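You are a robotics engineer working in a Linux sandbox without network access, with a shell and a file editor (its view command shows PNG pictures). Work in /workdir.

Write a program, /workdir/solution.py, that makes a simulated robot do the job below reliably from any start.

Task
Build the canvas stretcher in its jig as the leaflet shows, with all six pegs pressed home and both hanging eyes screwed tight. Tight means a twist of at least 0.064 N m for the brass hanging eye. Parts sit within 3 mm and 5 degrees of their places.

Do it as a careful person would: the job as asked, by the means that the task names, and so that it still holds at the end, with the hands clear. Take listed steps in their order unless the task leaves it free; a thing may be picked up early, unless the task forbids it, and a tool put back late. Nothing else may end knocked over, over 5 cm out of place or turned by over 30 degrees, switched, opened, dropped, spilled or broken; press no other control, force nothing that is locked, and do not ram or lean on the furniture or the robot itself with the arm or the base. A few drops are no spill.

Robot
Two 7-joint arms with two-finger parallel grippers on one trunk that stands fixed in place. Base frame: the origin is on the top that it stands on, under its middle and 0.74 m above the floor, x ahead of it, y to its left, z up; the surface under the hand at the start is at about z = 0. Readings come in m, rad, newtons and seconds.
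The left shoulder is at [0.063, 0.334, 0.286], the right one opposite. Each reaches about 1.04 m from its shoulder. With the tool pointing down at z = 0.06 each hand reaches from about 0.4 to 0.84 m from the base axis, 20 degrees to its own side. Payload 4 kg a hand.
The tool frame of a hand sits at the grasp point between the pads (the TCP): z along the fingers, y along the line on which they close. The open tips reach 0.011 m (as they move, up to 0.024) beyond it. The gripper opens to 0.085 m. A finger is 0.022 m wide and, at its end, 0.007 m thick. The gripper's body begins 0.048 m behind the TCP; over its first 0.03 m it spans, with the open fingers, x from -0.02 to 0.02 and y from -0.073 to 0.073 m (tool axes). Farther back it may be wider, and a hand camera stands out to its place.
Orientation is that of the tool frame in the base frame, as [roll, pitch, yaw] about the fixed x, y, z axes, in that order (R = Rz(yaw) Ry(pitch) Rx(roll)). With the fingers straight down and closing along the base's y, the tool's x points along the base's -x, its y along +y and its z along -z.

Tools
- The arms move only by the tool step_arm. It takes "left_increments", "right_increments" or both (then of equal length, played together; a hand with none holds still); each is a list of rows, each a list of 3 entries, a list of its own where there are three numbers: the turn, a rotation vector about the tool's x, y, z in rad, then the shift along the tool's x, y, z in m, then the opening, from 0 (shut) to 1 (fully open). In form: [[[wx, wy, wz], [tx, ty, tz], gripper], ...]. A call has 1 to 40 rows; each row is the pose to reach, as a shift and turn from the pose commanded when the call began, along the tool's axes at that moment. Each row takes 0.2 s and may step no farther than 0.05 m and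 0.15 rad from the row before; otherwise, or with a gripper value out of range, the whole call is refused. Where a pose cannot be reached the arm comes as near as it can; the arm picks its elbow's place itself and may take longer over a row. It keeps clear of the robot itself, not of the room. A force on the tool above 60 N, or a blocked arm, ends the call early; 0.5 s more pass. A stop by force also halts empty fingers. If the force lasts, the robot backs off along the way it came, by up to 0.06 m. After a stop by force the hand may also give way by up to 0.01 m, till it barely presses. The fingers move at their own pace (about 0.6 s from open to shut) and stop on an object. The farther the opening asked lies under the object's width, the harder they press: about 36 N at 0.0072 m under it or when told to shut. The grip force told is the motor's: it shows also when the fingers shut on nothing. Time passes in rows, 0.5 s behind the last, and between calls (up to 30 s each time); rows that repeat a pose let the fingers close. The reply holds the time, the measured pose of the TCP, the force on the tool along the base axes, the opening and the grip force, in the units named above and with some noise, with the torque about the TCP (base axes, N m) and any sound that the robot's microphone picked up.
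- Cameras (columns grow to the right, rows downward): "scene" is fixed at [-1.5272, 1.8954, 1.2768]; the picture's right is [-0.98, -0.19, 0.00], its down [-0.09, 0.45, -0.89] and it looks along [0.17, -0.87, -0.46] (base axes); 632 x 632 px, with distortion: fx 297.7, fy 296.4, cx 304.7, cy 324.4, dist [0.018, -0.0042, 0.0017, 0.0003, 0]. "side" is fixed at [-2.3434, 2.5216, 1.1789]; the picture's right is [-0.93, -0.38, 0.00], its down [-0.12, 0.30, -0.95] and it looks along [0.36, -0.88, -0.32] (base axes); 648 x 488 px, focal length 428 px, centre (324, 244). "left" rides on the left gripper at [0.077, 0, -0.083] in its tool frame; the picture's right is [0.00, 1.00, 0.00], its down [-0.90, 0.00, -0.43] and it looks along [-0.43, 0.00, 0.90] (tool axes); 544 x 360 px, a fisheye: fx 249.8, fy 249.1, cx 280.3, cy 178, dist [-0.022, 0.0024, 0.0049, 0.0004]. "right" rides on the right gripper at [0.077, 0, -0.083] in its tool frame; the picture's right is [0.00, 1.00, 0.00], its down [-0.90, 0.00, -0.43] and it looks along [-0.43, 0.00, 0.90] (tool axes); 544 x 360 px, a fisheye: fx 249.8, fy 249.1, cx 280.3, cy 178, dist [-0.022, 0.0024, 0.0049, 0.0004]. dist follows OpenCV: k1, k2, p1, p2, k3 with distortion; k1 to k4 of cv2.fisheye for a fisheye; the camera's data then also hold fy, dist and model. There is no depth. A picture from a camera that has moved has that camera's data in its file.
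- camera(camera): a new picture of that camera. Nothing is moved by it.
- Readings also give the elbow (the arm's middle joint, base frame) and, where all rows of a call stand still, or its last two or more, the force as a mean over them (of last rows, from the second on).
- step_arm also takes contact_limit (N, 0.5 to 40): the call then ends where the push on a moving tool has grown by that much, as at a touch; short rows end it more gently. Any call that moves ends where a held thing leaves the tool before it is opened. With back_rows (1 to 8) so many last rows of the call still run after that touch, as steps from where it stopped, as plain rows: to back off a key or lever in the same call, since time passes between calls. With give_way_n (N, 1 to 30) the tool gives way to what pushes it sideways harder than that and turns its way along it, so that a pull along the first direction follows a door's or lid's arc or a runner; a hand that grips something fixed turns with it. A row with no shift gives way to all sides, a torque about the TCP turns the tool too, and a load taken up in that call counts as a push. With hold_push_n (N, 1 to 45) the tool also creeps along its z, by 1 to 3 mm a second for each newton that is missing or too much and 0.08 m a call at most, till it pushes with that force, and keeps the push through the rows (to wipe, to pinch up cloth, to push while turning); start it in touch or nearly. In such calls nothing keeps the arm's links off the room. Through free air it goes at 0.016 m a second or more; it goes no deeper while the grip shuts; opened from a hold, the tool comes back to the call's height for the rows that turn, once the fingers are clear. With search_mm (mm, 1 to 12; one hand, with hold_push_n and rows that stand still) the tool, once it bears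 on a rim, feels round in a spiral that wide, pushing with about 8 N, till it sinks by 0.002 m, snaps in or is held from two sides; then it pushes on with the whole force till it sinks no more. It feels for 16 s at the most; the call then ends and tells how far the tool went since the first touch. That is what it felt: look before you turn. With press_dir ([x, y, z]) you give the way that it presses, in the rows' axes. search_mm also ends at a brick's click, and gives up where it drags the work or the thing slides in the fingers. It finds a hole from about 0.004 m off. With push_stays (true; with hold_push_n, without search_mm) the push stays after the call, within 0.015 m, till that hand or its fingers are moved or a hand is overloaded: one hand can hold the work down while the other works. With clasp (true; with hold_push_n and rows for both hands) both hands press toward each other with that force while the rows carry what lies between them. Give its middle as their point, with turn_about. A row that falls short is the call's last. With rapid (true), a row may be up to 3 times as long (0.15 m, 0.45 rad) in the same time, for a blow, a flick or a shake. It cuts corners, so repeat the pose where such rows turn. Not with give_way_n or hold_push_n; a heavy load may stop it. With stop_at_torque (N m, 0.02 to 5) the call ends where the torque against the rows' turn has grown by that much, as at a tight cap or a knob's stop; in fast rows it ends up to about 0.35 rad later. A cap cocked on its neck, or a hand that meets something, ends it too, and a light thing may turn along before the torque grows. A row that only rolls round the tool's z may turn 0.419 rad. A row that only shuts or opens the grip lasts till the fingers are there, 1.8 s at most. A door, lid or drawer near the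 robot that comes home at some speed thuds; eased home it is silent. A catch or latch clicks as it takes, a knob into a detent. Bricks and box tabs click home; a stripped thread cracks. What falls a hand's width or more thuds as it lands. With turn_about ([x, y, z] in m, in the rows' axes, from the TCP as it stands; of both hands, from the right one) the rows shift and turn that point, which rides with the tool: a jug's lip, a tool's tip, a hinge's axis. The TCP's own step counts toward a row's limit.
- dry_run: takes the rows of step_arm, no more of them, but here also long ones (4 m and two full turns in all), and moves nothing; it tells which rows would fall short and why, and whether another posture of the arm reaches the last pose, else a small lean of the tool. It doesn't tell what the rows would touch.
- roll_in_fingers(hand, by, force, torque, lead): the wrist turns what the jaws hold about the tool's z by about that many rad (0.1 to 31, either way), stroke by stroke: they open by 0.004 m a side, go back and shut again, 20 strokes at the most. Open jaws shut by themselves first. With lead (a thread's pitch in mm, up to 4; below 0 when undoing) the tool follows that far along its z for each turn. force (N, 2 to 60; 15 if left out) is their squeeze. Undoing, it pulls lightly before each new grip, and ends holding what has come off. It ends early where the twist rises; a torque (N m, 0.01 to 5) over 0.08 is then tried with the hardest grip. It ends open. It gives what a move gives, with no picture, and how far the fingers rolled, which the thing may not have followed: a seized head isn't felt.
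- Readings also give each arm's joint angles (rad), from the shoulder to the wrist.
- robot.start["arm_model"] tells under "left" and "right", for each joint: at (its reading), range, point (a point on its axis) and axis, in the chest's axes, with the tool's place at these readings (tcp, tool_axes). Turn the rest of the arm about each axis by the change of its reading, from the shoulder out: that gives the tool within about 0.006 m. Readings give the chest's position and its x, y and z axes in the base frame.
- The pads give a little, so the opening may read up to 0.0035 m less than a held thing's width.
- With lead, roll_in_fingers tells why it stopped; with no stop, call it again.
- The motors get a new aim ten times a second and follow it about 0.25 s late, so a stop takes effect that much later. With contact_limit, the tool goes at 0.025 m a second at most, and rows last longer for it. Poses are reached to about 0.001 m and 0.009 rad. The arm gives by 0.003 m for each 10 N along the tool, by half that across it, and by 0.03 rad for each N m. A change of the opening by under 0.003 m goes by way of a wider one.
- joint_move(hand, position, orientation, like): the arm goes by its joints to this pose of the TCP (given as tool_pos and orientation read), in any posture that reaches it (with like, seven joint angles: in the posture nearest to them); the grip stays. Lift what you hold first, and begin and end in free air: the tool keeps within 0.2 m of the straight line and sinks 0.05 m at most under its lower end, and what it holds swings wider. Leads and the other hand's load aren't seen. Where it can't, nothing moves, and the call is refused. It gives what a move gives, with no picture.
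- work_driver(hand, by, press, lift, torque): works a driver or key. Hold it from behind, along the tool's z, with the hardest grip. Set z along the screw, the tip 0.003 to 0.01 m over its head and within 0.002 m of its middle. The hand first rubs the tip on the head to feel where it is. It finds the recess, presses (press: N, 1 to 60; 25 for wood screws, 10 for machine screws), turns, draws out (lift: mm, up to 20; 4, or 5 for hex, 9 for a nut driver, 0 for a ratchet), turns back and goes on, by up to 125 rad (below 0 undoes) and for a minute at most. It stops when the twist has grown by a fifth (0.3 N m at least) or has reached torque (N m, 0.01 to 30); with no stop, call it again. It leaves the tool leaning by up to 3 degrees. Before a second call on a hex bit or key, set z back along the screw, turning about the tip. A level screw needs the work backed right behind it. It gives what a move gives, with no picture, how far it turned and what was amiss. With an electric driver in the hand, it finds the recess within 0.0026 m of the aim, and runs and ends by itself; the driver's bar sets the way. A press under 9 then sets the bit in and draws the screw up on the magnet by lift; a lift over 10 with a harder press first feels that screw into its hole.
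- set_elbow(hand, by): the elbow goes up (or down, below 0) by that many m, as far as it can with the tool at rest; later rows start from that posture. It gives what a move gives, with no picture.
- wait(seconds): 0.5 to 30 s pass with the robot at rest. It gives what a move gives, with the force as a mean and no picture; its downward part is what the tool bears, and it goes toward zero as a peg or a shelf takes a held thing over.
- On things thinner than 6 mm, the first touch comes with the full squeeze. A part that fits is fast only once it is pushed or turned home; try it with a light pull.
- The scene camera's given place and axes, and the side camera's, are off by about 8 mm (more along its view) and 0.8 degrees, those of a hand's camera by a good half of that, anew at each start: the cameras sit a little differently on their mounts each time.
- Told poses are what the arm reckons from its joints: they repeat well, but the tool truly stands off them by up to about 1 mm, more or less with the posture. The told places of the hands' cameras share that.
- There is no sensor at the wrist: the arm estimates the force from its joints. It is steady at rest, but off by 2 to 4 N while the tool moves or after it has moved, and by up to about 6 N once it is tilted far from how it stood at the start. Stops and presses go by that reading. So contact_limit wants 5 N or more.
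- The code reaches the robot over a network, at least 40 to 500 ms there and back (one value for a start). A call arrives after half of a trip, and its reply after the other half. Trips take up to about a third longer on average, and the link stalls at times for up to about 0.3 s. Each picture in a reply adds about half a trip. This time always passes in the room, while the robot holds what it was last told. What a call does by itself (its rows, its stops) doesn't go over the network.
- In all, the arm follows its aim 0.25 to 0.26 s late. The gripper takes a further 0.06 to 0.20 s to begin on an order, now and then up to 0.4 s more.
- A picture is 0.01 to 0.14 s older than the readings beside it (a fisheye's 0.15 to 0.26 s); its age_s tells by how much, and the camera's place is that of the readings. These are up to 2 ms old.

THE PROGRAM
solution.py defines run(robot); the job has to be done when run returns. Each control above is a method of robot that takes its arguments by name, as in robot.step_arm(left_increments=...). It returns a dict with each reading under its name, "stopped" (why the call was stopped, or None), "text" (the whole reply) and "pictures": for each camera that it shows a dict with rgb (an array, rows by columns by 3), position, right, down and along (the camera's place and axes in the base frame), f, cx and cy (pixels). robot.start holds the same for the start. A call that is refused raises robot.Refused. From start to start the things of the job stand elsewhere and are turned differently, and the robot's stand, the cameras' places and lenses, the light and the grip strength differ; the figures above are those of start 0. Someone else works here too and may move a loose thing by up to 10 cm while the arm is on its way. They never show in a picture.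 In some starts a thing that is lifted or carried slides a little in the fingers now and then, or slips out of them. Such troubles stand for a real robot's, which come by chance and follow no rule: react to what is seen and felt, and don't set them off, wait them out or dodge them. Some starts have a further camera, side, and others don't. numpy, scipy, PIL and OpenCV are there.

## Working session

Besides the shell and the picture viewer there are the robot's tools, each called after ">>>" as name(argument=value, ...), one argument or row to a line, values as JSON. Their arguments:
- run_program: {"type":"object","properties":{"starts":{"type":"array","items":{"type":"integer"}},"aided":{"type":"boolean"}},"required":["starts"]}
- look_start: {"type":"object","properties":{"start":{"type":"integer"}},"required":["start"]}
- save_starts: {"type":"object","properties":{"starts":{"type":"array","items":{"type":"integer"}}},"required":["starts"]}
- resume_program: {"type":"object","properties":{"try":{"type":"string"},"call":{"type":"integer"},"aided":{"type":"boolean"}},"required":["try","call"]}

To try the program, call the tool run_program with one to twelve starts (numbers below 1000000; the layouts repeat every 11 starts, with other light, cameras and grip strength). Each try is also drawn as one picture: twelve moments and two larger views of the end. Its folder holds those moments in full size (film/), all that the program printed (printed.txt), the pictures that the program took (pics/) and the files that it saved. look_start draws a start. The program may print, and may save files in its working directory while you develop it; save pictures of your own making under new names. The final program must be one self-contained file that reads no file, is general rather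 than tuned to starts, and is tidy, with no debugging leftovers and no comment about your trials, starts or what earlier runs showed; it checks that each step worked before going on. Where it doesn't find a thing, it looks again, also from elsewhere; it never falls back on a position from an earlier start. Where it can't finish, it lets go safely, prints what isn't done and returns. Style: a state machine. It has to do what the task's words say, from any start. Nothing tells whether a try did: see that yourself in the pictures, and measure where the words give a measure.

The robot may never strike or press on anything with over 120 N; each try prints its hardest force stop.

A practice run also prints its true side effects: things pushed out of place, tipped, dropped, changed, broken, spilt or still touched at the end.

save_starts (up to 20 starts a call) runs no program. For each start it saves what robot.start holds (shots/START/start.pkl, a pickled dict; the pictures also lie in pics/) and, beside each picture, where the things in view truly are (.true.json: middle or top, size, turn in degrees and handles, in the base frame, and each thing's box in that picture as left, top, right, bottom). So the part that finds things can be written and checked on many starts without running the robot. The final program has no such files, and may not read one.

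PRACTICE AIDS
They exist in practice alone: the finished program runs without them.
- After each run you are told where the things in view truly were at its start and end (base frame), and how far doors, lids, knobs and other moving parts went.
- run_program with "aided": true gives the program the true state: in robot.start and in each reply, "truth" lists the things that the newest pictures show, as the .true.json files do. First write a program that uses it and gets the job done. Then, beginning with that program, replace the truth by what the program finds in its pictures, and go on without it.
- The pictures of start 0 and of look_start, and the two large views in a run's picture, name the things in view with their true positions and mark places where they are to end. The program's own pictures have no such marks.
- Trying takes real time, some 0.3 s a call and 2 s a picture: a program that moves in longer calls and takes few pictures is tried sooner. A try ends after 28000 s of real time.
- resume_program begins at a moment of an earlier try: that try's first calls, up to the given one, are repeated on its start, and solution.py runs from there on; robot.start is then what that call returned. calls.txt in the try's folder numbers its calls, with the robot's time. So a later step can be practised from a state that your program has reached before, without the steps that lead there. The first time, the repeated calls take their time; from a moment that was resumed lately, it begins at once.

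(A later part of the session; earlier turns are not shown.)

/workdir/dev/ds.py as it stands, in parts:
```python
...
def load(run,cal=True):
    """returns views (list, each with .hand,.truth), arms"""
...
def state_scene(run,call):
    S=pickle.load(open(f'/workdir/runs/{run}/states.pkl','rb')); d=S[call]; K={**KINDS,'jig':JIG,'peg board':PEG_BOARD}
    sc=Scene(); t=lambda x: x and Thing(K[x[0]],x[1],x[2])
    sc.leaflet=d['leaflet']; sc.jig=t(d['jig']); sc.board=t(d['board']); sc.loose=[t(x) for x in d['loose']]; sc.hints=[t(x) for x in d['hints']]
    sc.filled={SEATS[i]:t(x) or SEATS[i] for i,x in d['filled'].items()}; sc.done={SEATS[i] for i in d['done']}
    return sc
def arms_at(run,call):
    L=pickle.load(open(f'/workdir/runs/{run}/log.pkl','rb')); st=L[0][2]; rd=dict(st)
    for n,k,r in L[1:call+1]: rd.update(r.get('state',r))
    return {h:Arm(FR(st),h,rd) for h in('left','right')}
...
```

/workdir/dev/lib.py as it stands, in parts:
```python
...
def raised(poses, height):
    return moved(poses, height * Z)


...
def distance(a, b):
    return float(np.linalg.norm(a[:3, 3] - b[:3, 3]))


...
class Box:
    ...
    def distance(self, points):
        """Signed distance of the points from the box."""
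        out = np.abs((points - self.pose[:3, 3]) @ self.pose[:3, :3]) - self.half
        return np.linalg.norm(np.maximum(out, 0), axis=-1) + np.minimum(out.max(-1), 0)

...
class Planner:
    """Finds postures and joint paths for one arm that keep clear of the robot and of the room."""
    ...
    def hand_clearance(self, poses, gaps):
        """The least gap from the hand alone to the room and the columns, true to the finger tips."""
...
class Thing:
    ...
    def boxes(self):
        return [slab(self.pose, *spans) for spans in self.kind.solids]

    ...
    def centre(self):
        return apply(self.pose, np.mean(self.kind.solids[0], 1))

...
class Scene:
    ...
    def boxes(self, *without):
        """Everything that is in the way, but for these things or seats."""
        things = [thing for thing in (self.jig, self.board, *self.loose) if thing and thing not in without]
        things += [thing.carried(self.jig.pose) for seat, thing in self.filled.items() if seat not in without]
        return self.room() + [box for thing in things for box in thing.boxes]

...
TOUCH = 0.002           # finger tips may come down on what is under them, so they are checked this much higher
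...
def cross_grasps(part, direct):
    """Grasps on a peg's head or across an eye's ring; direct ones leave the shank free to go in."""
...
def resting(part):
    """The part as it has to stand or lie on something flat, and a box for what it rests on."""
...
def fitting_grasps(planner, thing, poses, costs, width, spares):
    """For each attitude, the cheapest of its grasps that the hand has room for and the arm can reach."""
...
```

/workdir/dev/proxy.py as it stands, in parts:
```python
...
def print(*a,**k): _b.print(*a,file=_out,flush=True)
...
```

```bash
cd /workdir; cat dev/s3_camera.py; cat dev/probe.py dev/stress.py dev/build.py dev/ds.py; cat dev/tds dev/story
```

```text
# ------------------------------------------------------------------------------------- pictures

MOUNT = along((0.077, 0, -0.083), (-0.43, 0, 0.903), Y) @ turn(np.pi / 2 * Z)
LENS_FIELD = 59 * DEG
BENCH_TINT = (-0.06, 0.13)


def ramp(values, low, high):
    return np.clip((values - low) / (high - low), 0, 1)


def viewpoint(target, reach, yaw, slant):
    """The tool pose whose camera looks at the target from this far, slanted from straight down."""
    attitude = turn(yaw * Z) @ turn((25.5 * DEG - slant) * Y) @ turn(np.pi * Y)
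    camera = attitude @ MOUNT
    return moved(attitude, target - reach * camera[:3, 2] - camera[:3, 3])


def colour_cast(tints):
    """The tint that grey has in a camera's pictures, told by the green bench top."""
    green = tints[:, 1] - 3 * tints[:, 0]
    bench = np.median(tints[green > np.percentile(green, 85)], 0)
    for _ in range(5):
        bench = np.median(tints[np.linalg.norm(tints - bench, axis=1) < 0.05], 0)
    return bench - np.float32(BENCH_TINT)


def disc(width):
    return cv2.getStructuringElement(cv2.MORPH_ELLIPSE, (width, width))


def matte(rgb, rough):
    """A rough mask made true to the picture: a pixel on its rim is a mix of the colours on both sides."""
    core = cv2.morphologyEx(np.float32(rough > 0.5), cv2.MORPH_OPEN, disc(3))
    near = cv2.dilate(core, disc(7))
    inner, outer = (cv2.GaussianBlur(rgb * weights[..., None], (13, 13), 1.3)
                    / (cv2.GaussianBlur(weights, (13, 13), 1.3)[..., None] + 1e-12)
                    for weights in (cv2.GaussianBlur(core, (7, 7), 1.3) ** 6, 1 - near))
    share = ((rgb - outer) * (inner - outer)).sum(-1) / (((inner - outer) ** 2).sum(-1) + 1)
    redder = np.log((rgb[..., 0] + 8) / (rgb[..., 1] + 8) * (outer[..., 1] + 8) / (outer[..., 0] + 8))
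    return np.maximum(near * np.clip(share, 0, ramp(redder, 0.02, 0.15)), cv2.erode(core, disc(5)))


def material_maps(rgb, light, tints):
    """How much each pixel looks like each material. Tints are log(red / green), log(green / blue)."""
    red, yellow = tints[..., 0], tints[..., 1]
    peg = ramp(np.minimum(red - 0.6 * yellow - 0.11, red - 0.2), -0.04, 0.04)
    glare = ramp(light, 5.45, 5.53)
    grey = ramp(np.hypot(red, yellow - 0.02), 0.11, 0.06)
    gold = cv2.GaussianBlur(yellow + 0.3 * red, (0, 0), 0.6)
    thin_gold = cv2.morphologyEx(gold, cv2.MORPH_TOPHAT, disc(13))
    return {"wood": np.maximum(ramp(np.minimum(red + 0.02, yellow - 0.16), -0.02, 0.03) * (1 - peg), glare),
            "plate": grey * (1 - glare), "paper": ramp(red - yellow, -0.13, -0.07) * ramp(light, 4.3, 4.7),
            "bright": np.exp(light - 5), "warm": 0.5 * (red + yellow) + 0.4 * light, "green": -5 * red,
            "peg": matte(np.float32(rgb), peg),
            "brass": ramp(thin_gold, 0.04, 0.24) * (1 - cv2.dilate(peg, np.ones((3, 3))))}


class View:
    """One picture of a hand's fisheye camera, with the place that it was taken from."""

    def __init__(self, picture, arm, blockers):
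        """blockers: balls (x, y, z, radius in the base frame) that stand for the robot's body."""
        self.rgb, self.arm, self.tool, self.gap = picture["rgb"], arm, arm.pose, arm.gap
        self.focal, self.middle = np.array([picture["f"], picture["fy"]]), np.array([picture["cx"], picture["cy"]])
        self.lens = np.r_[picture["dist"][::-1], 1]
        self.correct(arm.camera_fix)
        self.free = self.free_pixels(blockers)
        logs = np.log(cv2.GaussianBlur(self.rgb.astype(np.float32), (0, 0), 0.6) + 8)
        self.light = logs[..., :2].mean(2)
        if arm.cast is None:
            arm.cast = colour_cast(-np.diff(logs)[self.free > 0])
        self.maps = material_maps(self.rgb, self.light, -np.diff(logs) - arm.cast)

    def correct(self, fix):
        self.pose = self.tool @ MOUNT @ frame(fix[:3]) @ turn(fix[3:])
        self.eye = self.pose[:3, 3]

    def project(self, points):
        local = (points - self.eye) @ self.pose[:3, :3]
        aside = np.hypot(local[..., 0], local[..., 1]) + 1e-12
        off_axis = np.minimum(np.arctan2(aside, local[..., 2]), 1.5)
        spread = off_axis * np.polyval(self.lens, off_axis ** 2) / aside
        return local[..., :2] * spread[..., None] * self.focal + self.middle

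    def rays(self, pixels):
        flat = (pixels - self.middle) / self.focal
        spread = off_axis = np.linalg.norm(flat, axis=-1, keepdims=True) + 1e-12
        for _ in range(6):
            off_axis = spread / np.polyval(self.lens, np.minimum(off_axis, 1.5) ** 2)
        return np.concatenate([flat * np.sin(off_axis) / spread, np.cos(off_axis)], -1) @ self.pose[:3, :3].T

    def sample(self, image, points):
        """The image's values at these points, which come as an array of rows by columns by 3."""
        pixels = self.project(points).astype(np.float32)
        return cv2.remap(image, pixels[..., 0], pixels[..., 1], cv2.INTER_LINEAR)

    def slopes(self, pose, points):
        """Pixels of points that are given in the pose's axes, and how a small shift and turn of the pose moves them."""
        nudges = np.concatenate([np.broadcast_to(np.eye(3), (len(points), 3, 3)), np.cross(np.eye(3), points[:, None])], 1)
        pixels = self.project(apply(pose, points))
        return pixels, (self.project(apply(pose, points[:, None] + 1e-5 * nudges)) - pixels[:, None]) / 1e-5

    def shows(self, points, boxes=()):
        """Which of the points are in the picture, with neither the robot nor a box in front of them."""
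        return (self.sample(self.free, points[None])[0] > 0.99) & ~self.hidden(points, boxes)

    def hidden(self, points, boxes):
        return np.any([np.zeros(points.shape[:-1], bool)] + [box.hides(self.eye, points) for box in boxes], 0)

    def in_front_of(self, point, reach, boxes):
        """Those of the boxes that may hide something within reach of the point."""
        return [box for box in boxes if box.hides(self.eye, point, reach)]

    def free_pixels(self, blockers):
        """1 where the picture shows the room, 0 where it shows the robot or the lens's rim."""
        free = np.zeros(self.rgb.shape[:2], np.uint8)
        cv2.circle(free, np.int32(self.middle), int(LENS_FIELD * self.focal[0]), 1, -1)
        tip = tip_reach(self.gap)
        for side in (-1, 1):
            inner = side * self.gap / 2
            links = [slab(self.tool, (-0.0115, 0.0115), (inner, inner + side * 0.009), (tip - 0.04, tip)),
                     slab(self.tool, (-0.014, 0.014), (inner + side * 0.004, inner + side * 0.015), (tip - 0.05, tip - 0.012)),
                     slab(self.tool, (-0.02, 0.02), (inner - side * 0.002, side * 0.07), (tip - 0.075, tip - 0.04)),
                     slab(self.tool, (-0.03, 0.03), (0, side * 0.07), (-0.08, -0.06))]
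            for link in links:
                cv2.fillConvexPoly(free, cv2.convexHull(np.int32(self.project(link.corners()))), 0)
        rim = np.array([compass(yaw) for yaw in np.arange(0, 360, 30) * DEG])
        for *centre, radius in blockers:
            away = centre - self.eye
            if angle(away, self.pose[:3, 2]) < LENS_FIELD + np.arcsin(min(1, radius / np.linalg.norm(away))):
                outline = apply(along(centre, away, self.pose[:3, 0] + 1e-3), radius * rim)
                cv2.fillConvexPoly(free, cv2.convexHull(np.int32(self.project(outline))), 0)
        return cv2.erode(free, np.ones((5, 5)), borderValue=0).astype(np.float32)


def floor_points(low, high, height, cell):
    """A level grid of points; its rows run along x, its columns along y."""
    xs, ys = np.meshgrid(np.arange(low[0], high[0], cell), np.arange(low[1], high[1], cell), indexing="ij")
    return np.dstack([xs, ys, np.full_like(xs, height)])


def track_texture(views):
    """Spots on the bench that three or more of the views show: their pixels in each view, or NaN."""
    spots = np.array([view.eye - view.pose[:3, 2] * view.eye[2] / view.pose[2, 2] for view in views])
    points = floor_points(spots.min(0) - 0.12, spots.max(0) + 0.12, 0.006, 0.001)
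    maps, masks = [], []
    for view in views:
        light = view.sample(view.light, points)
        detail = cv2.GaussianBlur(light, (0, 0), 0.8) - cv2.GaussianBlur(light, (0, 0), 8)
        maps.append(np.uint8(np.clip(128 + 300 * detail, 0, 255)))
        usable = (view.sample(view.free, points) > 0.99) & (unit(view.eye - points)[..., 2] > 0.6)
        masks.append(cv2.erode(np.uint8(usable), np.ones((19, 19)), borderValue=0))
    tracks, flow = [], dict(winSize=(15, 15), maxLevel=2)
    for first, mask in zip(maps, masks):
        corners = cv2.goodFeaturesToTrack(first, 200, 0.01, 12, mask=mask, blockSize=7)
        if corners is None:
            continue
        pixels = []
        for view, other, usable in zip(views, maps, masks):
            there = cv2.calcOpticalFlowPyrLK(first, other, corners, None, **flow)[0]
            back = cv2.calcOpticalFlowPyrLK(other, first, there, None, **flow)[0]
            cells = there[:, 0, ::-1]
            good = usable[tuple(np.clip(np.int32(cells), 0, np.array(usable.shape) - 1).T)] > 0
            good &= np.linalg.norm(back - corners, axis=2)[:, 0] < 0.5
            found = view.project(points[0, 0] + 0.001 * cells @ np.eye(3)[:2])
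            pixels.append(np.where(good[:, None], found, np.nan))
        tracks.append(pixels)
    tracks = np.concatenate(tracks, 1) if tracks else np.zeros((len(views), 0, 2))
    return tracks[:, np.isfinite(tracks[..., 0]).sum(0) >= 3]


def meeting_points(eyes, rays, weights):
    """For each column of rays (views by points by 3), the point that is nearest to them all."""
    across = (np.eye(3) - rays[..., None] * rays[..., None, :]) * weights[..., None, None]
    pull = np.einsum("vnij,vj->ni", across, eyes)
    return np.linalg.solve(across.sum(0) + 1e-9 * np.eye(3), pull[..., None])[..., 0]


def calibrate(views, fix):
    """How the camera truly sits on its mount: the shift and turn that make the views agree with
    each other and with the bench top at z = 0. None if they show too little to tell."""
    for first_scale in (3, 1):
        tracks = track_texture(views)
        weights = seen = np.isfinite(tracks[..., 0]) * 1.0
        if len(seen[0]) < 60:
            return None
        local = [view.rays(np.nan_to_num(pixels)) @ view.pose[:3, :3] for view, pixels in zip(views, tracks)]

        def misses(fix):
            for view in views:
                view.correct(fix)
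            eyes = np.array([view.eye for view in views])
            rays = np.array([ray @ view.pose[:3, :3].T for view, ray in zip(views, local)])
            points = meeting_points(eyes, rays, weights)
            return (unit(points - eyes[:, None]) - rays) * views[0].focal[0], points[:, 2]

        def residuals(fix):
            errors, heights = misses(fix)
            return np.r_[(errors * np.sqrt(weights)[..., None]).ravel(), 150 * heights * on_bench, fix * 100]

        on_bench = 0
        for scale in (first_scale, 1, 0.7, 0.5, 0.5):
            fix = least_squares(residuals, fix, x_scale=0.001, max_nfev=4).x
            errors, heights = misses(fix)
            weights = seen / (1 + (errors ** 2).sum(-1) / scale ** 2) ** 2
            agreed = weights.sum(0) > 1.8
            if agreed.sum() < 40:
                return None
            lowest = heights[agreed & (heights < np.percentile(heights[agreed], 20) + 0.003)]
            on_bench = agreed & (np.abs(heights - np.median(lowest)) < 0.002) & (first_scale == 1)
    return fix

# ---- development instrumentation (not part of the final program)
_NAMES={'long bar on its side':'long stretcher bar','short bar on its side':'short stretcher bar','brace on its side':'narrow cross brace','peg':'wooden peg','eye':'brass hanging eye','long bar':'long stretcher bar','short bar':'short stretcher bar','brace':'narrow cross brace','jig':'stretcher jig','peg board':'peg board'}
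_T=[]; _JOB=[]
def _d(t):
    if t is None: return 'None'
    c=t.centre; s='%s q%.2f %s yaw%.1f tilt%.1f'%(t.kind.name,t.quality,(c*1e3).round(1),np.degrees(heading(t.pose[:3,0])),np.degrees(angle(t.pose[:3,2],Z)))
    U=[u for u in _T if u['name']==_NAMES[t.kind.name] and 'yaw' in u]
    if U:
        u=min(U,key=lambda u:np.linalg.norm(c-u['centre'])); s+=' | err %s true yaw %d tilt %d'%(((c-u['centre'])*1e3).round(1),u['yaw'],u['tilt'])
    return s
def _wrap(owner,name,after=None,before=None):
    f=owner[name] if isinstance(owner,dict) else getattr(owner,name)
    def g(*a,**k):
        if before: before(*a,**k)
        r=f(*a,**k)
        if after: after(r,*a,**k)
        return r
    g.__name__=name
    if isinstance(owner,dict): owner[name]=g
    else: setattr(owner,name,g)
def _state(name):
    def b(self):
        _JOB[:]=[self]; print('==',name,'t',self.hands.arm.readings['time_s'],'call',self.hands.arm.robot._n,self.hands.arm.name,'seat',SEATS.index(self.seat) if self.seat else None)
    _wrap(Job,name,before=b)
for _n in 'survey drag examine plan pick right_eye lay_bar check_bar insert press screw set_down recover finish give_up'.split(): _state(_n)
_loud=[False]
def _fit(r,*a,**k):
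    if _loud[0]: print('    fit',_d(r),'moved',((r.centre-Thing(r.kind,a[2]).centre)*1e3).round(1))
_wrap(globals(),'fit_thing',_fit); _wrap(globals(),'fit_part',_fit)
def _noisy(owner,name):
    f=getattr(owner,name)
    def g(*a,**k):
        old=_loud[0]; _loud[0]=not _quiet[0]
        if _loud[0]: print('   ',name)
        try: return f(*a,**k)
        finally: _loud[0]=old
    setattr(owner,name,g)
_quiet=[False]
for _o,_n in ((Scene,'follow'),(Scene,'hole_in'),(Scene,'seen_again'),(Scene,'bar_in'),(Scene,'part_in'),(Hands,'regard')): _noisy(_o,_n)
_read=Scene.read
def _read2(self,views):
    _quiet[0]=True
    try: _read(self,views)
    finally: _quiet[0]=False
    _T[:]=[u for T in _ALL[-len(views):] for u in T]
    for t in [self.jig,self.board]+self.loose+self.hints: print('    seen',_d(t))
    print('    filled',[SEATS.index(s) for s in self.filled],'done',[SEATS.index(s) for s in self.done])
Scene.read=_read2
_ALL=[]
_wrap(Job,'examine',lambda r,self: print('    examined',_d(self.thing)))
def _g(r,self):
    g=self.grasp; hp=apply(g.held.pose,g.thing.kind.hold*Z)
    print('    grasp cost %.1f lean %d gap %d width %d pad %.1f,%.1f seat %s'%(g.cost,np.degrees(angle(g.pose[:3,2],-Z)),g.gap*1e3,g.width*1e3,hp[0]*1e3,(tip_reach(g.width)-hp[2])*1e3,g.seat and SEATS.index(g.seat)))
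_wrap(Job,'plan',_g)
_wrap(Arm,'touch_down',lambda r,self,goal,*a: print('    touch_down ends %.1f above, off %s'%(r*1e3,((self.pose-goal)[:2,3]*1e3).round(1))))
_wrap(Job,'note',before=lambda self,t: (_TROUBLES.append('%d:%s'%(self.hands.arm.robot._n,str(t)[:50])),print('!! TROUBLE',t)))
_TROUBLES=[]
import pickle as _pk, os as _os
_KINDS={k.name:k for k in (LONG_BAR,SHORT_BAR,BRACE,PEG,EYE,JIG,PEG_BOARD,*ON_SIDE.values())}
_STATES={}
def _dump(job):
    sc=job.scene; t=lambda th: th and (th.kind.name,th.pose.copy(),th.quality)
    _STATES[job.hands.arm.robot._n]=dict(leaflet=sc.leaflet,jig=t(sc.jig),board=t(sc.board),loose=[t(x) for x in sc.loose],hints=[t(x) for x in sc.hints],
        filled={SEATS.index(s):None if th is s else t(th) for s,th in sc.filled.items()},done=[SEATS.index(s) for s in sc.done],outdated=job.outdated,
        fix={a.name:(a.camera_fix,a.cast,a.opening,a.aim) for a in (job.hands.arm,job.hands.other)},active=job.hands.arm.name,turned=[job.turned[h] for h in HOLES],start=_START[0])
    _pk.dump(_STATES,open('states.pkl','wb'))
def _restore(job,d):
    sc=job.scene; t=lambda x: x and Thing(_KINDS[x[0]],x[1],x[2]); h=job.hands
    sc.leaflet=d['leaflet']; sc.jig=t(d['jig']); sc.board=t(d['board']); sc.loose=[t(x) for x in d['loose']]; sc.hints=[t(x) for x in d['hints']]
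    sc.filled={SEATS[i]:t(x) or SEATS[i] for i,x in d['filled'].items()}; sc.done={SEATS[i] for i in d['done']}; job.outdated=d['outdated']
    if h.arm.name!=d['active']: h.arm,h.other=h.other,h.arm
    for a in (h.arm,h.other):
        a.camera_fix,a.cast,o,aim=d['fix'][a.name]
        if o is not None: a.opening,a.aim=o,aim
    job.turned=dict(zip(HOLES,d['turned'])); job.first_views=[]
_wrap(Job,'choose',before=_dump)
_START=[None]
def run(robot):
    d=None
    if 'RESUME' in globals():
        d=_pk.load(open('/workdir/runs/%s/states.pkl'%RESUME[0],'rb'))[RESUME[1]]
        robot.start={**d['start'],**{a:b for a,b in robot.start.items() if a!='pictures'}}; robot._log[0]=('start',{},dict(robot.start)); robot._n=RESUME[1]
    _START[0]={**robot.start,'pictures':{a:b for a,b in robot.start['pictures'].items() if a in('left','right')}}
    job=Job(robot)
    if d:
        _restore(job,d); first=[job.survey]
        def once():
            del job.survey; return job.choose
        job.survey=once
        if 'experiment' in globals(): return experiment(job)
    job.run()
# ---- development stress test: lets go of things on the way
PATIENCE=40
_note=Job.note
def _note2(self,t):
    _note(self,t)
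    if len(_TROUBLES)>=4 and len({x.split(':')[1] for x in _TROUBLES[-4:]})==1 and 'test' not in str(t): self.setbacks=99
Job.note=_note2
_rng=np.random.default_rng()
_carry=Hands.carry
def _carry2(self,width,seat):
    kind=self.held.kind
    if seat and not getattr(self.held,'spared',0) and _rng.random()<(DROP_SMALL if kind in SHANK else DROP_BAR) and distance(self.arm.pose,self.scene.place(seat).pose)>0.13:
        hovers,costs,ends=carry_goals(self.scene,self.planner(),self.held,width,seat,self.arm.pose[:3,3])
        target=min(hovers,key=lambda h:swing_between(h,self.arm.pose))
        for _ in range(5):
            t=_rng.uniform(0.05,1); mid=raised(between(self.arm.pose,target,t),0.015)
            try: self.reach(mid[None])
            except NoWay: continue
            print('    DROP',kind.name,'from',(self.load.centre*1e3).round())
            self.arm.set_gap(width+0.006); self.arm.call('wait',seconds=1); self.arm.set_gap(0)
            raise Trouble('test drop')
    return _carry(self,width,seat)
Hands.carry=_carry2
_read3=Scene.read
def _read4(self,views):
    _read3(self,views)
    seen=[]
    for u in _T:
        if ('bar' in u['name'] or 'brace' in u['name']) and 'tilt' in u and u['tilt']>5 and not any(np.linalg.norm(np.subtract(u['centre'],c))<0.01 for c in seen):
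            seen.append(u['centre']); print('    TILTED',u['name'],u['centre'],u['yaw'],u['tilt'])
Scene.read=_read4
if BARS_ONLY:
    _choose=Job.choose
    def choose(self):
        return self.finish if all(s in self.scene.done for s in BAR_SEATS) else _choose(self)
    Job.choose=choose
#!/usr/bin/env python3
"""build.py [final | experiment.py]"""
import sys,glob
src=''.join(open(f).read() for f in sorted(glob.glob('/workdir/dev/s[0-9]_*.py')))
open('/workdir/dev/lib.py','w').write(src)
if len(sys.argv)>1 and sys.argv[1]=='lib': sys.exit()
if len(sys.argv)>1 and sys.argv[1]=='final': src=src.rstrip()+'\n'
else:
    for f in sys.argv[1:]: src+='\n'+open(f).read()
    src+='\n'+open('/workdir/dev/proxy.py').read()
compile(src,'solution.py','exec')
open('/workdir/solution.py','w').write(src)
import sys; sys.path.insert(0,'/workdir/dev')
import subprocess; subprocess.run(['python3','/workdir/dev/build.py','lib'])
from lib import *
import pickle,glob,time,os
class FR:
    def __init__(s,start): s.start=start
def blockers_of(arms,h):
    o=arms['left' if h=='right' else 'right']; return np.r_[arms[h].chain.column,o.chain.body(o.posture)]
def load(run,cal=True):
    """returns views (list, each with .hand,.truth), arms"""
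    L=pickle.load(open(f'/workdir/runs/{run}/log.pkl','rb')); st=L[0][2]; rd=dict(st)
    arms={h:Arm(FR(st),h,rd) for h in('left','right')}; V=[]
    cache=f'/tmp/fix_{run}.pkl'
    if cal and os.path.exists(cache):
        for h,f in pickle.load(open(cache,'rb')).items(): arms[h].camera_fix=f
    for n,k,r in L:
        if n=='camera': rd.update(r['state'])
        if n in('start','camera'):
            for h in('left','right'):
                if h in r['pictures']:
                    v=View(r['pictures'][h],arms[h],blockers_of(arms,h)); v.hand=h; v.truth=r.get('truth'); v.start=n=='start'; V.append(v)
    return V,arms
RUNS=['013_start%d'%s for s in (13,14,15,16,17,18,19,20,22,23)]
def tile(ims,cols,path='/tmp/m.png',scale=1):
    ims=[np.uint8(np.clip(i*255,0,255)) if i.dtype!=np.uint8 else i for i in ims]
    ims=[np.dstack([i]*3) if i.ndim==2 else i for i in ims]
    if scale!=1: ims=[cv2.resize(i,None,fx=scale,fy=scale,interpolation=cv2.INTER_AREA if scale<1 else cv2.INTER_NEAREST) for i in ims]
    h=max(i.shape[0] for i in ims)+2; w=max(i.shape[1] for i in ims)+2
    W=np.zeros((h*((len(ims)+cols-1)//cols),w*cols,3),np.uint8)
    for k,i in enumerate(ims): W[k//cols*h:k//cols*h+i.shape[0],k%cols*w:k%cols*w+i.shape[1]]=i
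    cv2.imwrite(path,W[...,::-1])
def truths(V):
    T=[]
    for v in V:
        for t in v.truth or []:
            if 'yaw' in t and not any(t['name']==u['name'] and np.linalg.norm(np.subtract(t['centre'],u['centre']))<0.02 for u in T): T.append(t)
    return T
def err(thing,T,name):
    c=thing.centre; t=min([t for t in T if name in t['name']],key=lambda t:np.linalg.norm(c-t['centre']))
    dy=(np.degrees(heading(thing.pose[:3,0]))-t['yaw']+45)%90-45
    return '%s q%.2f d%s yaw%.1f tilt%.1f/%d'%(thing.kind.name,thing.quality,((c-t['centre'])*1e3).round(1),dy,np.degrees(angle(thing.pose[:3,2],Z)),t['tilt'])
def draw(v,things,scale=1):
    im=cv2.resize(v.rgb,None,fx=scale,fy=scale,interpolation=cv2.INTER_CUBIC)
    for t in things:
        P=t.kind.outline[:,:3] if t.kind.outline is not None else t.kind.balls[:,:3]
        for u in (v.project(apply(t.pose,P))+0.5)*scale-0.5: cv2.circle(im,np.int32(u*16),8,(255,0,255) if t.kind.outline is not None else (0,0,255),-1,shift=4)
    return im
KINDS={k.name:k for k in (LONG_BAR,SHORT_BAR,BRACE,PEG,EYE,*ON_SIDE.values())}
def scene_of(run):
    d=pickle.load(open(f'/tmp/sc_{run}.pkl','rb')); sc=Scene(); sc.leaflet=d['leaflet']; sc.jig=Thing(JIG,d['jig']); sc.board=Thing(PEG_BOARD,d['board'])
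    sc.loose=[Thing(KINDS[n],p,q) for n,p,q in d['loose']]; return sc
def arms_of(run):
    st=pickle.load(open(f'/workdir/runs/{run}/log.pkl','rb'))[0][2]; rd=dict(st); return {h:Arm(FR(st),h,rd) for h in('left','right')}
def pics(run):
    """raw pictures in order with truth"""
    L=pickle.load(open(f'/workdir/runs/{run}/log.pkl','rb'))
    return [list(r['pictures'].values())[0]['rgb'] for n,k,r in L if n=='camera']
def calibrated(run):
    """views (index = pic number) with the cameras calibrated as in the job"""
    cache=f'/tmp/fix_{run}.pkl'
    if not os.path.exists(cache):
        V,arms=load(run); F={}
        for h,n in (('left',7),('right',8)): F[h]=calibrate([v for v in V if v.hand==h][:n],np.zeros(6))
        pickle.dump(F,open(cache,'wb'))
    V,arms=load(run); return V[2:],arms
def state_scene(run,call):
    S=pickle.load(open(f'/workdir/runs/{run}/states.pkl','rb')); d=S[call]; K={**KINDS,'jig':JIG,'peg board':PEG_BOARD}
    sc=Scene(); t=lambda x: x and Thing(K[x[0]],x[1],x[2])
    sc.leaflet=d['leaflet']; sc.jig=t(d['jig']); sc.board=t(d['board']); sc.loose=[t(x) for x in d['loose']]; sc.hints=[t(x) for x in d['hints']]
    sc.filled={SEATS[i]:t(x) or SEATS[i] for i,x in d['filled'].items()}; sc.done={SEATS[i] for i in d['done']}
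    return sc
def arms_at(run,call):
    L=pickle.load(open(f'/workdir/runs/{run}/log.pkl','rb')); st=L[0][2]; rd=dict(st)
    for n,k,r in L[1:call+1]: rd.update(r.get('state',r))
    return {h:Arm(FR(st),h,rd) for h in('left','right')}
def views_at(run,numbers):
    """dict pic number -> calibrated view, only these"""
    L=pickle.load(open(f'/workdir/runs/{run}/log.pkl','rb')); st=L[0][2]; rd=dict(st)
    S=pickle.load(open(f'/workdir/runs/{run}/states.pkl','rb')); fix=S[max(S)]['fix']
    arms={h:Arm(FR(st),h,rd) for h in('left','right')}; V={}; i=-1
    for h in arms: arms[h].camera_fix,arms[h].cast=fix[h][:2]
    for n,k,r in L:
        if n!='camera': continue
        i+=1
        if i in numbers:
            rd.update(r['state']); h=k['camera']; v=View(r['pictures'][h],arms[h],blockers_of(arms,h)); v.hand=h; v.truth=r.get('truth'); V[i]=v
    return V
def surveys(run):
    """(start call, end call) of each survey"""
    import re
    marks=[(m[1],int(m[2])) for m in re.finditer(r'^== (\w+) t \S+ call (\d+)',open(f'/workdir/runs/{run}/out.txt').read(),re.M)]
    return [(c,marks[i+1][1]) for i,(n,c) in enumerate(marks[:-1]) if n=='survey']
def cache_surveys(run,which):
    """saves the raw views of these surveys to /tmp/sv/"""
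    os.makedirs('/tmp/sv',exist_ok=True)
    L=pickle.load(open(f'/workdir/runs/{run}/log.pkl','rb')); calls=[i for i,(n,k,r) in enumerate(L) if n=='camera']; del L
    S=pickle.load(open(f'/workdir/runs/{run}/states.pkl','rb'))
    for lo,hi in surveys(run):
        if lo not in which: continue
        V=list(views_at(run,[j for j,c in enumerate(calls) if lo<c<=hi]).values()); out=[]
        for v in V:
            d={k:x for k,x in v.__dict__.items() if k not in('maps','light','arm','free')}; d['cast']=v.arm.cast; d['free']=np.uint8(v.free); out.append(d)
        pickle.dump((out,max(k for k in S if k<=lo) if lo else None,min(k for k in S if k>=hi-1)),open(f'/tmp/sv/{run}_{lo}.pkl','wb'))
def survey_of(name):
    """views, scene before, scene after"""
    out,a,b=pickle.load(open(f'/tmp/sv/{name}.pkl','rb')); V=[]; run=name.rsplit('_',1)[0]
    for d in out:
        v=View.__new__(View); v.__dict__.update(d); v.free=np.float32(v.free)
        logs=np.log(cv2.GaussianBlur(v.rgb.astype(np.float32),(0,0),0.6)+8); v.light=logs[...,:2].mean(2)
        v.maps=material_maps(v.rgb,v.light,-np.diff(logs)-d['cast']); V.append(v)
    return V,a is not None and state_scene(run,a),state_scene(run,b)
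#!/bin/bash
# tds RUN... : touch-downs per lay_bar / insert, troubles
for r in "$@"; do echo -n "$r "; awk '/^== /{p=0} /^== lay_bar/{p=1;printf " B%s:",$NF} /^== insert/{p=1;printf " I%s:",$NF} /^== set_down/{printf " SD"} /^== survey/{printf " SV"} /^== right_eye/{printf " R"} /^!!/{printf " !!"} p&&/touch_down/{printf "%.0f,",$3} END{print ""}' runs/$r/out.txt; done
#!/bin/bash
# story RUN [from call] [to call] [regex of seen things]
awk -v a=${2:-0} -v b=${3:-99999} -v re="${4:-NOTHING}" '/^== /{c=$6} c>=a && c<=b && (/DROP|TROUBLE|^== (drag|survey|screw|press|set_down|right_eye)|grasp cost|examined|^    filled/ || ($0 ~ "^    seen .*(" re ")")){print c": "$0}' /workdir/runs/$1/out.txt | sed 's/  */ /g' | cut -c1-140
```

```bash
cd /workdir; cat dev/proxy.py; dev/story 025_start46 850 1100 "eye"; ls -la runs/025_start46 runs/025_start49 | head -40; du -sh runs; df -h /workdir | tail -1
```

```text
# ---- development harness (not part of the final program)
import pickle as _pickle, time as _time, traceback as _tb, builtins as _b
_out=open('out.txt','w'); _t0=_time.time()
def print(*a,**k): _b.print(*a,file=_out,flush=True)
class _Proxy:
    def __init__(s,r):
        s._r=r; s.start=r.start; s.Refused=r.Refused; s._log=[('start',{},dict(r.start))]; s._n=0; s._st=dict(r.start)
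    def __getattr__(s,name):
        def f(**k):
            s._n+=1
            try: r=getattr(s._r,name)(**k)
            except s.Refused as e:
                print('  #%d'%s._n,name,'REFUSED',e,str(k)[:400]); raise
            rr=dict(r)
            if name=='camera' and '_T' in globals(): _T[:]=r.get('truth') or []; _ALL.append(list(_T))
            if 'left_tool_pos' in r: s._st={a:b for a,b in r.items() if a not in('pictures','text','truth')}
            else: rr['state']=s._st
            s._log.append((name,k,rr))
            h=k.get('hand') or k.get('camera') or ('left' if 'left_increments' in k else 'right' if 'right_increments' in k else getattr(s,'_h','right'))
            s._h=h
            opts={a:round(b,3) if isinstance(b,float) else b for a,b in k.items() if a not in('hand','left_increments','right_increments','like','position','orientation')}
            if name=='wait': pass
            elif 'left_tool_pos' in r:
                print('  #%d'%s._n,name,h[0],opts or '','t',r['time_s'],r[h+'_tool_pos'],'F',r[h+'_ft_force'],'M',r[h+'_moment'],'gap',r[h+'_finger_gap'],r[h+'_grip_force'])
            else: print('  #%d'%s._n,name,h[0],'pic %d'%(sum(n=='camera' for n,_,_ in s._log)-1) if name=='camera' else '')
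            known=('time_s','left_','right_','chest','left joints allow','right joints allow','taken','every row')
            for l in r['text'].split('\n'):
                if not l.startswith(known): print('     >>',l[:230])
            return r
        return f
_run=run
def run(robot):
    p=_Proxy(robot)
    try: _run(p)
    except Exception:
        print(_tb.format_exc()); _b.print(_tb.format_exc()[-600:])
    finally:
        if '_JOB' in globals() and _JOB: _b.print('done %d/13 t=%d'%(len(_JOB[0].scene.done),p._st['time_s']),'; '.join(_TROUBLES)[:400])
        for n,k,r in p._log:
            if n=='start': r['pictures']={a:b for a,b in r['pictures'].items() if a in('left','right')}
        _pickle.dump(p._log,open('log.pkl','wb')); print('real time',round(_time.time()-_t0),'cpu',round(_time.process_time()))
854: grasp cost 3.4 lean 0 gap 36 width 22 pad 3.0,3.3 seat 11
865: == right_eye t 1706.2 call 865 right seat 11
870: DROP eye from [355. 67. 91.]
870: !! TROUBLE test drop
875: == survey t 1726.8 call 875 right seat 11
875: seen eye q0.88 [308.6 3.9 20.8] yaw141.6 tilt101.0 | err [-0.4 -0.1 -0.2] true yaw -37 tilt 97
875: seen eye q0.81 [357.4 61. 35. ] yaw-168.5 tilt86.3 | err [ 0.4 -1. -2. ] true yaw -168 tilt 90
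875: seen eye q0.44 [424.5 -38.2 36.8] yaw-0.7 tilt126.7 | err [ 67.5 -100.2 -0.2] true yaw -168 tilt 90
875: filled [0, 1, 2, 3, 4, 5, 6, 7, 8, 9, 10] done [5, 3, 2, 8, 9, 0, 1, 6, 4, 7, 10]
917: examined eye q0.93 [308.7 3.9 21.3] yaw143.9 tilt96.9 | err [-0.3 -0.1 0.3] true yaw -37 tilt 97
923: grasp cost 2.9 lean 0 gap 36 width 22 pad 3.0,3.3 seat 11
933: == right_eye t 1858.4 call 933 left seat 11
955: == screw t 1894.9 call 955 left seat 11
1041: examined eye q0.77 [353.3 74.5 42.3] yaw136.5 tilt5.8 | err [ 0.3 -1.5 -0.7] true yaw 136 tilt 0
1047: grasp cost 1.8 lean 0 gap 36 width 22 pad -3.0,7.0 seat 12
1057: !! TROUBLE the jig is no longer where it was
1061: == set_down t 2684.0 call 1061 left seat 12
1066: == survey t 2695.5 call 1066 left seat 12
1066: seen eye q0.80 [ 538.9 -375. 29.9] yaw51.9 tilt2.5 | err [-0.1 -0. -1.1] true yaw 55 tilt 4
1066: seen eye q0.46 [ 217.3 -558. 29. ] yaw-16.0 tilt63.0 | err [-301.7 -183. 3. ] true yaw 87 tilt 98
1066: filled [0, 1, 2, 3, 4, 5, 6, 7, 8, 9, 10, 11] done [5, 3, 2, 8, 9, 0, 11, 1, 6, 4, 7, 10]
runs/025_start46:
total 367220
drwxr-xr-x  4 agent agent      4096 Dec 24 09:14 .
drwxr-xr-x 58 agent agent      4096 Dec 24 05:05 ..
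-rw-r--r--  1 agent agent     79174 Jan  1  1970 calls.txt
drwxr-xr-x  2 agent agent      4096 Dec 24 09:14 film
-rw-r--r--  1 agent agent   1338615 Jan  1  1970 film.png
-rw-r--r--  1 agent agent 372377043 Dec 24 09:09 log.pkl
-rw-r--r--  1 agent agent    441826 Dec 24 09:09 out.txt
drwxr-xr-x  2 agent agent     36864 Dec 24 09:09 pics
-rw-r--r--  1 agent agent       419 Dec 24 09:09 printed.txt
-rw-r--r--  1 agent agent    123773 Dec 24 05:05 solution.py
-rw-r--r--  1 agent agent   1593642 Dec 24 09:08 states.pkl

runs/025_start49:
total 177908
drwxr-xr-x  4 agent agent      4096 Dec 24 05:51 .
drwxr-xr-x 58 agent agent      4096 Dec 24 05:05 ..
-rw-r--r--  1 agent agent     28157 Jan  1  1970 calls.txt
drwxr-xr-x  2 agent agent      4096 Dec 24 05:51 film
-rw-r--r--  1 agent agent   1160887 Jan  1  1970 film.png
-rw-r--r--  1 agent agent 179294464 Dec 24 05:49 log.pkl
-rw-r--r--  1 agent agent    139220 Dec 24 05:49 out.txt
drwxr-xr-x  2 agent agent     20480 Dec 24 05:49 pics
-rw-r--r--  1 agent agent       419 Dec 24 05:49 printed.txt
-rw-r--r--  1 agent agent    123773 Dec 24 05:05 solution.py
-rw-r--r--  1 agent agent   1375757 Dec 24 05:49 states.pkl
4.4G	runs
/dev/vda        252G  6.1G   76G   8% /
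```

```bash
cd /workdir; dev/story 025_start49 0 2000 "peg " | tail -60
```

```text
978: == drag t 1784.4 call 978 right seat None
978: !! TROUBLE no hand gets there
982: examined peg q0.93 [ 540.6 -331.6 14.3] yaw0.4 tilt179.1 | err [-0.4 0.4 0.3] true yaw -70 tilt 180
990: !! TROUBLE no hand gets at the peg
992: examined peg q0.93 [ 540.9 -331.6 14.3] yaw-0.3 tilt179.6 | err [-0.1 0.4 0.3] true yaw -70 tilt 180
1000: !! TROUBLE no hand gets at the peg
1002: == survey t 1841.9 call 1002 left seat None
1002: seen peg board q1.00 [ 293.1 -449.8 12.7] yaw-0.0 tilt0.0 | err [ -9.9 -64.8 -0.3] true yaw -90 tilt 0
1002: seen peg q0.90 [ 540.4 -332.1 16. ] yaw0.2 tilt179.4 | err [-0.6 -0.1 2. ] true yaw -70 tilt 180
1002: seen peg q0.39 [ -8. -682.6 15. ] yaw81.0 tilt87.9 | err [-212. -485.6 -18. ] true yaw -29 tilt 0
1002: filled [0, 1, 2, 3, 4, 5, 6, 7, 8, 9] done [5, 3, 2, 8, 9, 0, 1, 6, 4, 7]
1045: == drag t 1899.5 call 1045 right seat None
1045: !! TROUBLE no hand gets there
1049: examined peg q0.91 [ 540.9 -332.1 14.3] yaw-0.5 tilt179.5 | err [-0.1 -0.1 0.3] true yaw -70 tilt 180
1056: !! TROUBLE no hand gets at the peg
1058: examined peg q0.93 [ 540.8 -331.7 14.3] yaw-0.4 tilt179.5 | err [-0.2 0.3 0.3] true yaw -70 tilt 180
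1067: !! TROUBLE no hand gets at the peg
1069: == survey t 1961.5 call 1069 left seat None
1069: seen peg board q1.00 [ 293. -449.9 12.8] yaw0.0 tilt0.0 | err [-10. -64.9 -0.2] true yaw -90 tilt 0
1069: seen peg q0.90 [ 541.1 -331.1 13.7] yaw-2.5 tilt179.2 | err [ 0.1 0.9 -0.3] true yaw -70 tilt 180
1069: filled [0, 1, 2, 3, 4, 5, 6, 7, 8, 9] done [5, 3, 2, 8, 9, 0, 1, 6, 4, 7]
1112: == drag t 2023.6 call 1112 right seat None
1112: !! TROUBLE no hand gets there
1116: examined peg q0.93 [ 540.7 -331.8 14.3] yaw-0.1 tilt179.5 | err [-0.3 0.2 0.3] true yaw -70 tilt 180
1124: !! TROUBLE no hand gets at the peg
1126: examined peg q0.90 [ 540.6 -331.9 14.3] yaw-0.0 tilt179.3 | err [-0.4 0.1 0.3] true yaw -70 tilt 180
1134: !! TROUBLE no hand gets at the peg
1136: == survey t 2081.1 call 1136 left seat None
1136: seen peg board q0.99 [ 292.9 -449.9 12.7] yaw-0.0 tilt0.0 | err [-10.1 -64.9 -0.3] true yaw -90 tilt 0
1136: seen peg q0.90 [ 540.6 -331.9 14.9] yaw2.0 tilt179.2 | err [-0.4 0.1 0.9] true yaw -70 tilt 180
1136: seen peg q0.40 [ -17.8 -666.9 11.5] yaw-88.0 tilt80.8 | err [-221.8 -469.9 -21.5] true yaw -29 tilt 0
1136: seen peg q0.36 [ 10.6 -652.6 33.3] yaw-134.1 tilt40.6 | err [-1.934e+02 -4.556e+02 3.000e-01] true yaw -29 tilt 0
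1136: filled [0, 1, 2, 3, 4, 5, 6, 7, 8, 9] done [5, 3, 2, 8, 9, 0, 1, 6, 4, 7]
1180: == drag t 2164.5 call 1180 right seat None
1180: !! TROUBLE no hand gets there
1184: examined peg q0.90 [ 540.7 -331.6 14.3] yaw1.2 tilt179.4 | err [-0.3 0.4 0.3] true yaw -70 tilt 180
1192: !! TROUBLE no hand gets at the peg
1194: examined peg q0.92 [ 540.5 -331.8 14.3] yaw-1.3 tilt179.2 | err [-0.5 0.2 0.3] true yaw -70 tilt 180
1202: !! TROUBLE no hand gets at the peg
1204: == survey t 2226.3 call 1204 left seat None
1204: seen peg board q0.98 [ 293. -450. 13.] yaw0.0 tilt0.0 | err [-10. -65. 0.] true yaw -90 tilt 0
1204: seen peg q0.90 [ 540.6 -332.2 15.2] yaw0.5 tilt178.8 | err [-0.4 -0.2 1.2] true yaw -70 tilt 180
1204: filled [0, 1, 2, 3, 4, 5, 6, 7, 8, 9] done [5, 3, 2, 8, 9, 0, 1, 6, 4, 7]
1247: == drag t 2305.6 call 1247 right seat None
1247: !! TROUBLE no hand gets there
1251: examined peg q0.92 [ 540.8 -331.9 14.3] yaw0.1 tilt179.7 | err [-0.2 0.1 0.3] true yaw -70 tilt 180
1258: !! TROUBLE no hand gets at the peg
1260: examined peg q0.93 [ 540.7 -331.8 14.3] yaw0.3 tilt179.7 | err [-0.3 0.2 0.3] true yaw -70 tilt 180
1269: !! TROUBLE no hand gets at the peg
1271: == survey t 2371.1 call 1271 left seat None
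1271: seen peg board q0.99 [ 292.9 -449.9 12.9] yaw0.0 tilt0.0 | err [-10.1 -64.9 -0.1] true yaw -90 tilt 0
1271: seen peg q0.89 [ 540.8 -331.9 14.9] yaw0.3 tilt179.2 | err [-0.2 0.1 0.9] true yaw -70 tilt 180
1271: seen peg q0.37 [ 25.8 -687.6 37.4] yaw-85.3 tilt86.9 | err [-178.2 -490.6 4.4] true yaw -29 tilt 0
1271: filled [0, 1, 2, 3, 4, 5, 6, 7, 8, 9] done [5, 3, 2, 8, 9, 0, 1, 6, 4, 7]
1314: == drag t 2455.2 call 1314 right seat None
1314: !! TROUBLE no hand gets there
1318: examined peg q0.93 [ 541. -331.4 14.3] yaw-0.6 tilt179.9 | err [0. 0.6 0.3] true yaw -70 tilt 180
1326: !! TROUBLE no hand gets at the peg
1328: examined peg q0.91 [ 540.7 -331.7 14.3] yaw-0.4 tilt179.8 | err [-0.3 0.3 0.3] true yaw -70 tilt 180
1336: !! TROUBLE no hand gets at the peg
```

```bash
cd /workdir; cat > /tmp/a49.py <<'E'
from ds import *
S=pickle.load(open('/workdir/runs/025_start49/states.pkl','rb')); print(sorted(S)[-45:])
sc=state_scene('025_start49',1045); print(sc.leaflet.round(3)); print([ (t.kind.name,t.centre.round(3)) for t in sc.loose])
arms=arms_at('025_start49',1045)
pickle.dump((arms['left'].robot.start|{'pictures':{}},{k:v for k,v in arms['left'].readings.items() if k!='pictures'}),open('/tmp/arms49.pkl','wb'))
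peg=sc.loose[0]
for b in sc.room(): print(b.distance(peg.centre))
thing,floor=resting(peg)
for arm,other in ((arms['right'],arms['left']),):
    pl=Planner(arm,other,sc.boxes(peg)+[floor],0.03)
    for direct in (True,False):
        poses,costs=cross_grasps(thing,direct); u=np.isfinite(costs); print(direct,u.sum())
        if u.any():
            room=pl.hand_clearance(raised(poses[u],TOUCH),(0.016,0.03)); print((room>0.0004).sum(),room.max())
            g=fitting_grasps(pl,thing,poses,costs,0.016,(0.014,0.008)); print(len(g))
E
dev/py /tmp/a49.py; ls runs/025_start49/film | head -20
```

```text
[593, 603, 646, 650, 660, 670, 713, 717, 726, 736, 779, 783, 792, 802, 845, 849, 859, 869, 912, 916, 925, 935, 978, 982, 992, 1002, 1045, 1049, 1058, 1069, 1112, 1116, 1126, 1136, 1180, 1184, 1194, 1204, 1247, 1251, 1260, 1271, 1314, 1318, 1328]
[[ 1.     0.     0.     0.498]
 [ 0.     1.     0.    -0.105]
 [ 0.     0.     1.     0.   ]
 [ 0.     0.     0.     1.   ]]
[('peg', array([ 0.54 , -0.332,  0.016])), ('eye', array([ 0.175, -0.262,  0.009])), ('eye', array([ 0.421, -0.31 ,  0.01 ]))]
0.007128603019377094
0.603950049196436
0.16757942134958126
True 0
False 3696
0 -0.0021835748071753758
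0
00_0s.png
01_58s.png
02_146s.png
03_229s.png
04_358s.png
05_559s.png
06_857s.png
07_1057s.png
08_1302s.png
09_1604s.png
10_2083s.png
11_2516s.png
```

```bash
cd /workdir; sed -n '/^== examine t .* call 875/,/^== screw/p' runs/025_start46/out.txt | head -5; awk '/^== /{c=$6} c>=905 && c<=1062' runs/025_start46/out.txt | grep -v "^  #.*camera" | cut -c1-170 | grep -E "^==|TROUBLE|roll_in|>>|examined" | awk 'NR<=40 || NR%6==0' | head -70
```

```text
== examine t 1812.8 call 917 left seat None
    examined eye q0.93 [308.7   3.9  21.3] yaw143.9 tilt96.9 | err [-0.3 -0.1  0.3] true yaw -37 tilt 97
== plan t 1839.9 call 923 left seat None
== pick t 1839.9 call 923 left seat 11
     >> stopped in row 5 (left hand): the force on the tool changed by as much as was asked; the commanded pose now lies on the row's line, as far along as the tool got
== right_eye t 1858.4 call 933 left seat 11
== insert t 1871.4 call 937 left seat 11
     >> stopped in row 9 (left hand): the force on the tool changed by as much as was asked; the commanded pose now lies on the row's line, as far along as the tool got
== screw t 1894.9 call 955 left seat 11
  #969 roll_in_fingers l {'by': 3.142, 'lead': 1.65, 'torque': 0.08} t 1933.7 [0.3537, 0.0761, 0.0712] F [1.1, -0.6, 0.1] M [0.04, 0.07, 0.06] gap 0.013 0.1
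     >> fingers rolled: 3.142
     >> strokes: 2
  #973 roll_in_fingers l {'by': 3.142, 'lead': 1.65, 'torque': 0.08} t 1957.0 [0.3534, 0.0762, 0.0706] F [0.9, -1.1, -0.6] M [0.11, -0.01, -0.2] gap 0.013 0.1
     >> fingers rolled: 1.361
     >> strokes: 3
     >> stopped: the twist at the wrist rose to the torque asked for
  #977 roll_in_fingers l {'by': 3.142, 'lead': 1.65, 'torque': 0.08} t 1976.4 [0.3534, 0.0761, 0.0707] F [3.2, -2.0, 0.8] M [0.16, 0.41, -0.05] gap 0.013 0.1
     >> fingers rolled: 0.035
     >> strokes: 2
     >> stopped: the twist at the wrist rose to the torque asked for
  #978 roll_in_fingers l {'by': 3.142, 'lead': 1.65, 'torque': 0.08} t 1987.9 [0.3533, 0.0759, 0.0705] F [1.9, -0.6, -0.9] M [0.06, 0.25, -0.01] gap 0.013 0.0
     >> fingers rolled: 0.035
     >> strokes: 2
     >> stopped: the twist at the wrist rose to the torque asked for
  #979 roll_in_fingers l {'by': 3.142, 'lead': 1.65, 'torque': 0.08} t 2002.7 [0.3527, 0.0759, 0.07] F [1.5, -0.4, 0.3] M [0.09, 0.09, -0.15] gap 0.013 0.1
     >> fingers rolled: 0.838
     >> strokes: 2
     >> stopped: the twist at the wrist rose to the torque asked for
  #980 roll_in_fingers l {'by': 3.142, 'lead': 1.65, 'torque': 0.08} t 2014.3 [0.3525, 0.076, 0.0698] F [0.7, -1.3, -1.5] M [0.07, -0.04, -0.15] gap 0.013 0.0
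     >> fingers rolled: 0.035
     >> strokes: 2
     >> stopped: the twist at the wrist rose to the torque asked for
  #981 roll_in_fingers l {'by': 3.142, 'lead': 1.65, 'torque': 0.08} t 2025.8 [0.3524, 0.0761, 0.0696] F [1.9, -0.2, 0.4] M [-0.12, 0.24, -0.06] gap 0.013 0.0
     >> fingers rolled: 0.035
     >> strokes: 2
     >> stopped: the twist at the wrist rose to the torque asked for
  #982 roll_in_fingers l {'by': 3.142, 'lead': 1.65, 'torque': 0.08} t 2037.6 [0.3527, 0.0763, 0.0694] F [2.5, -0.1, 0.7] M [-0.08, 0.19, 0.01] gap 0.013 0.0
     >> fingers rolled: 0.035
     >> strokes: 2
     >> stopped: the twist at the wrist rose to the torque asked for
     >> fingers rolled: 0.035
     >> stopped: the twist at the wrist rose to the torque asked for
     >> fingers rolled: 0.035
     >> stopped: the twist at the wrist rose to the torque asked for
     >> fingers rolled: 0.035
     >> stopped: the twist at the wrist rose to the torque asked for
     >> fingers rolled: 0.035
     >> stopped: the twist at the wrist rose to the torque asked for
     >> fingers rolled: 0.035
     >> stopped: the twist at the wrist rose to the torque asked for
     >> fingers rolled: 0.035
     >> stopped: the twist at the wrist rose to the torque asked for
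     >> fingers rolled: 0.035
     >> stopped: the twist at the wrist rose to the torque asked for
     >> fingers rolled: 0.035
     >> stopped: the twist at the wrist rose to the torque asked for
     >> fingers rolled: 0.035
     >> stopped: the twist at the wrist rose to the torque asked for
     >> fingers rolled: 0.035
     >> stopped: the twist at the wrist rose to the torque asked for
     >> fingers rolled: 0.035
     >> stopped: the twist at the wrist rose to the torque asked for
     >> fingers rolled: 0.035
     >> stopped: the twist at the wrist rose to the torque asked for
     >> fingers rolled: 0.035
     >> stopped: the twist at the wrist rose to the torque asked for
     >> fingers rolled: 0.035
     >> stopped: the twist at the wrist rose to the torque asked for
     >> fingers rolled: 0.035
     >> stopped: the twist at the wrist rose to the torque asked for
```

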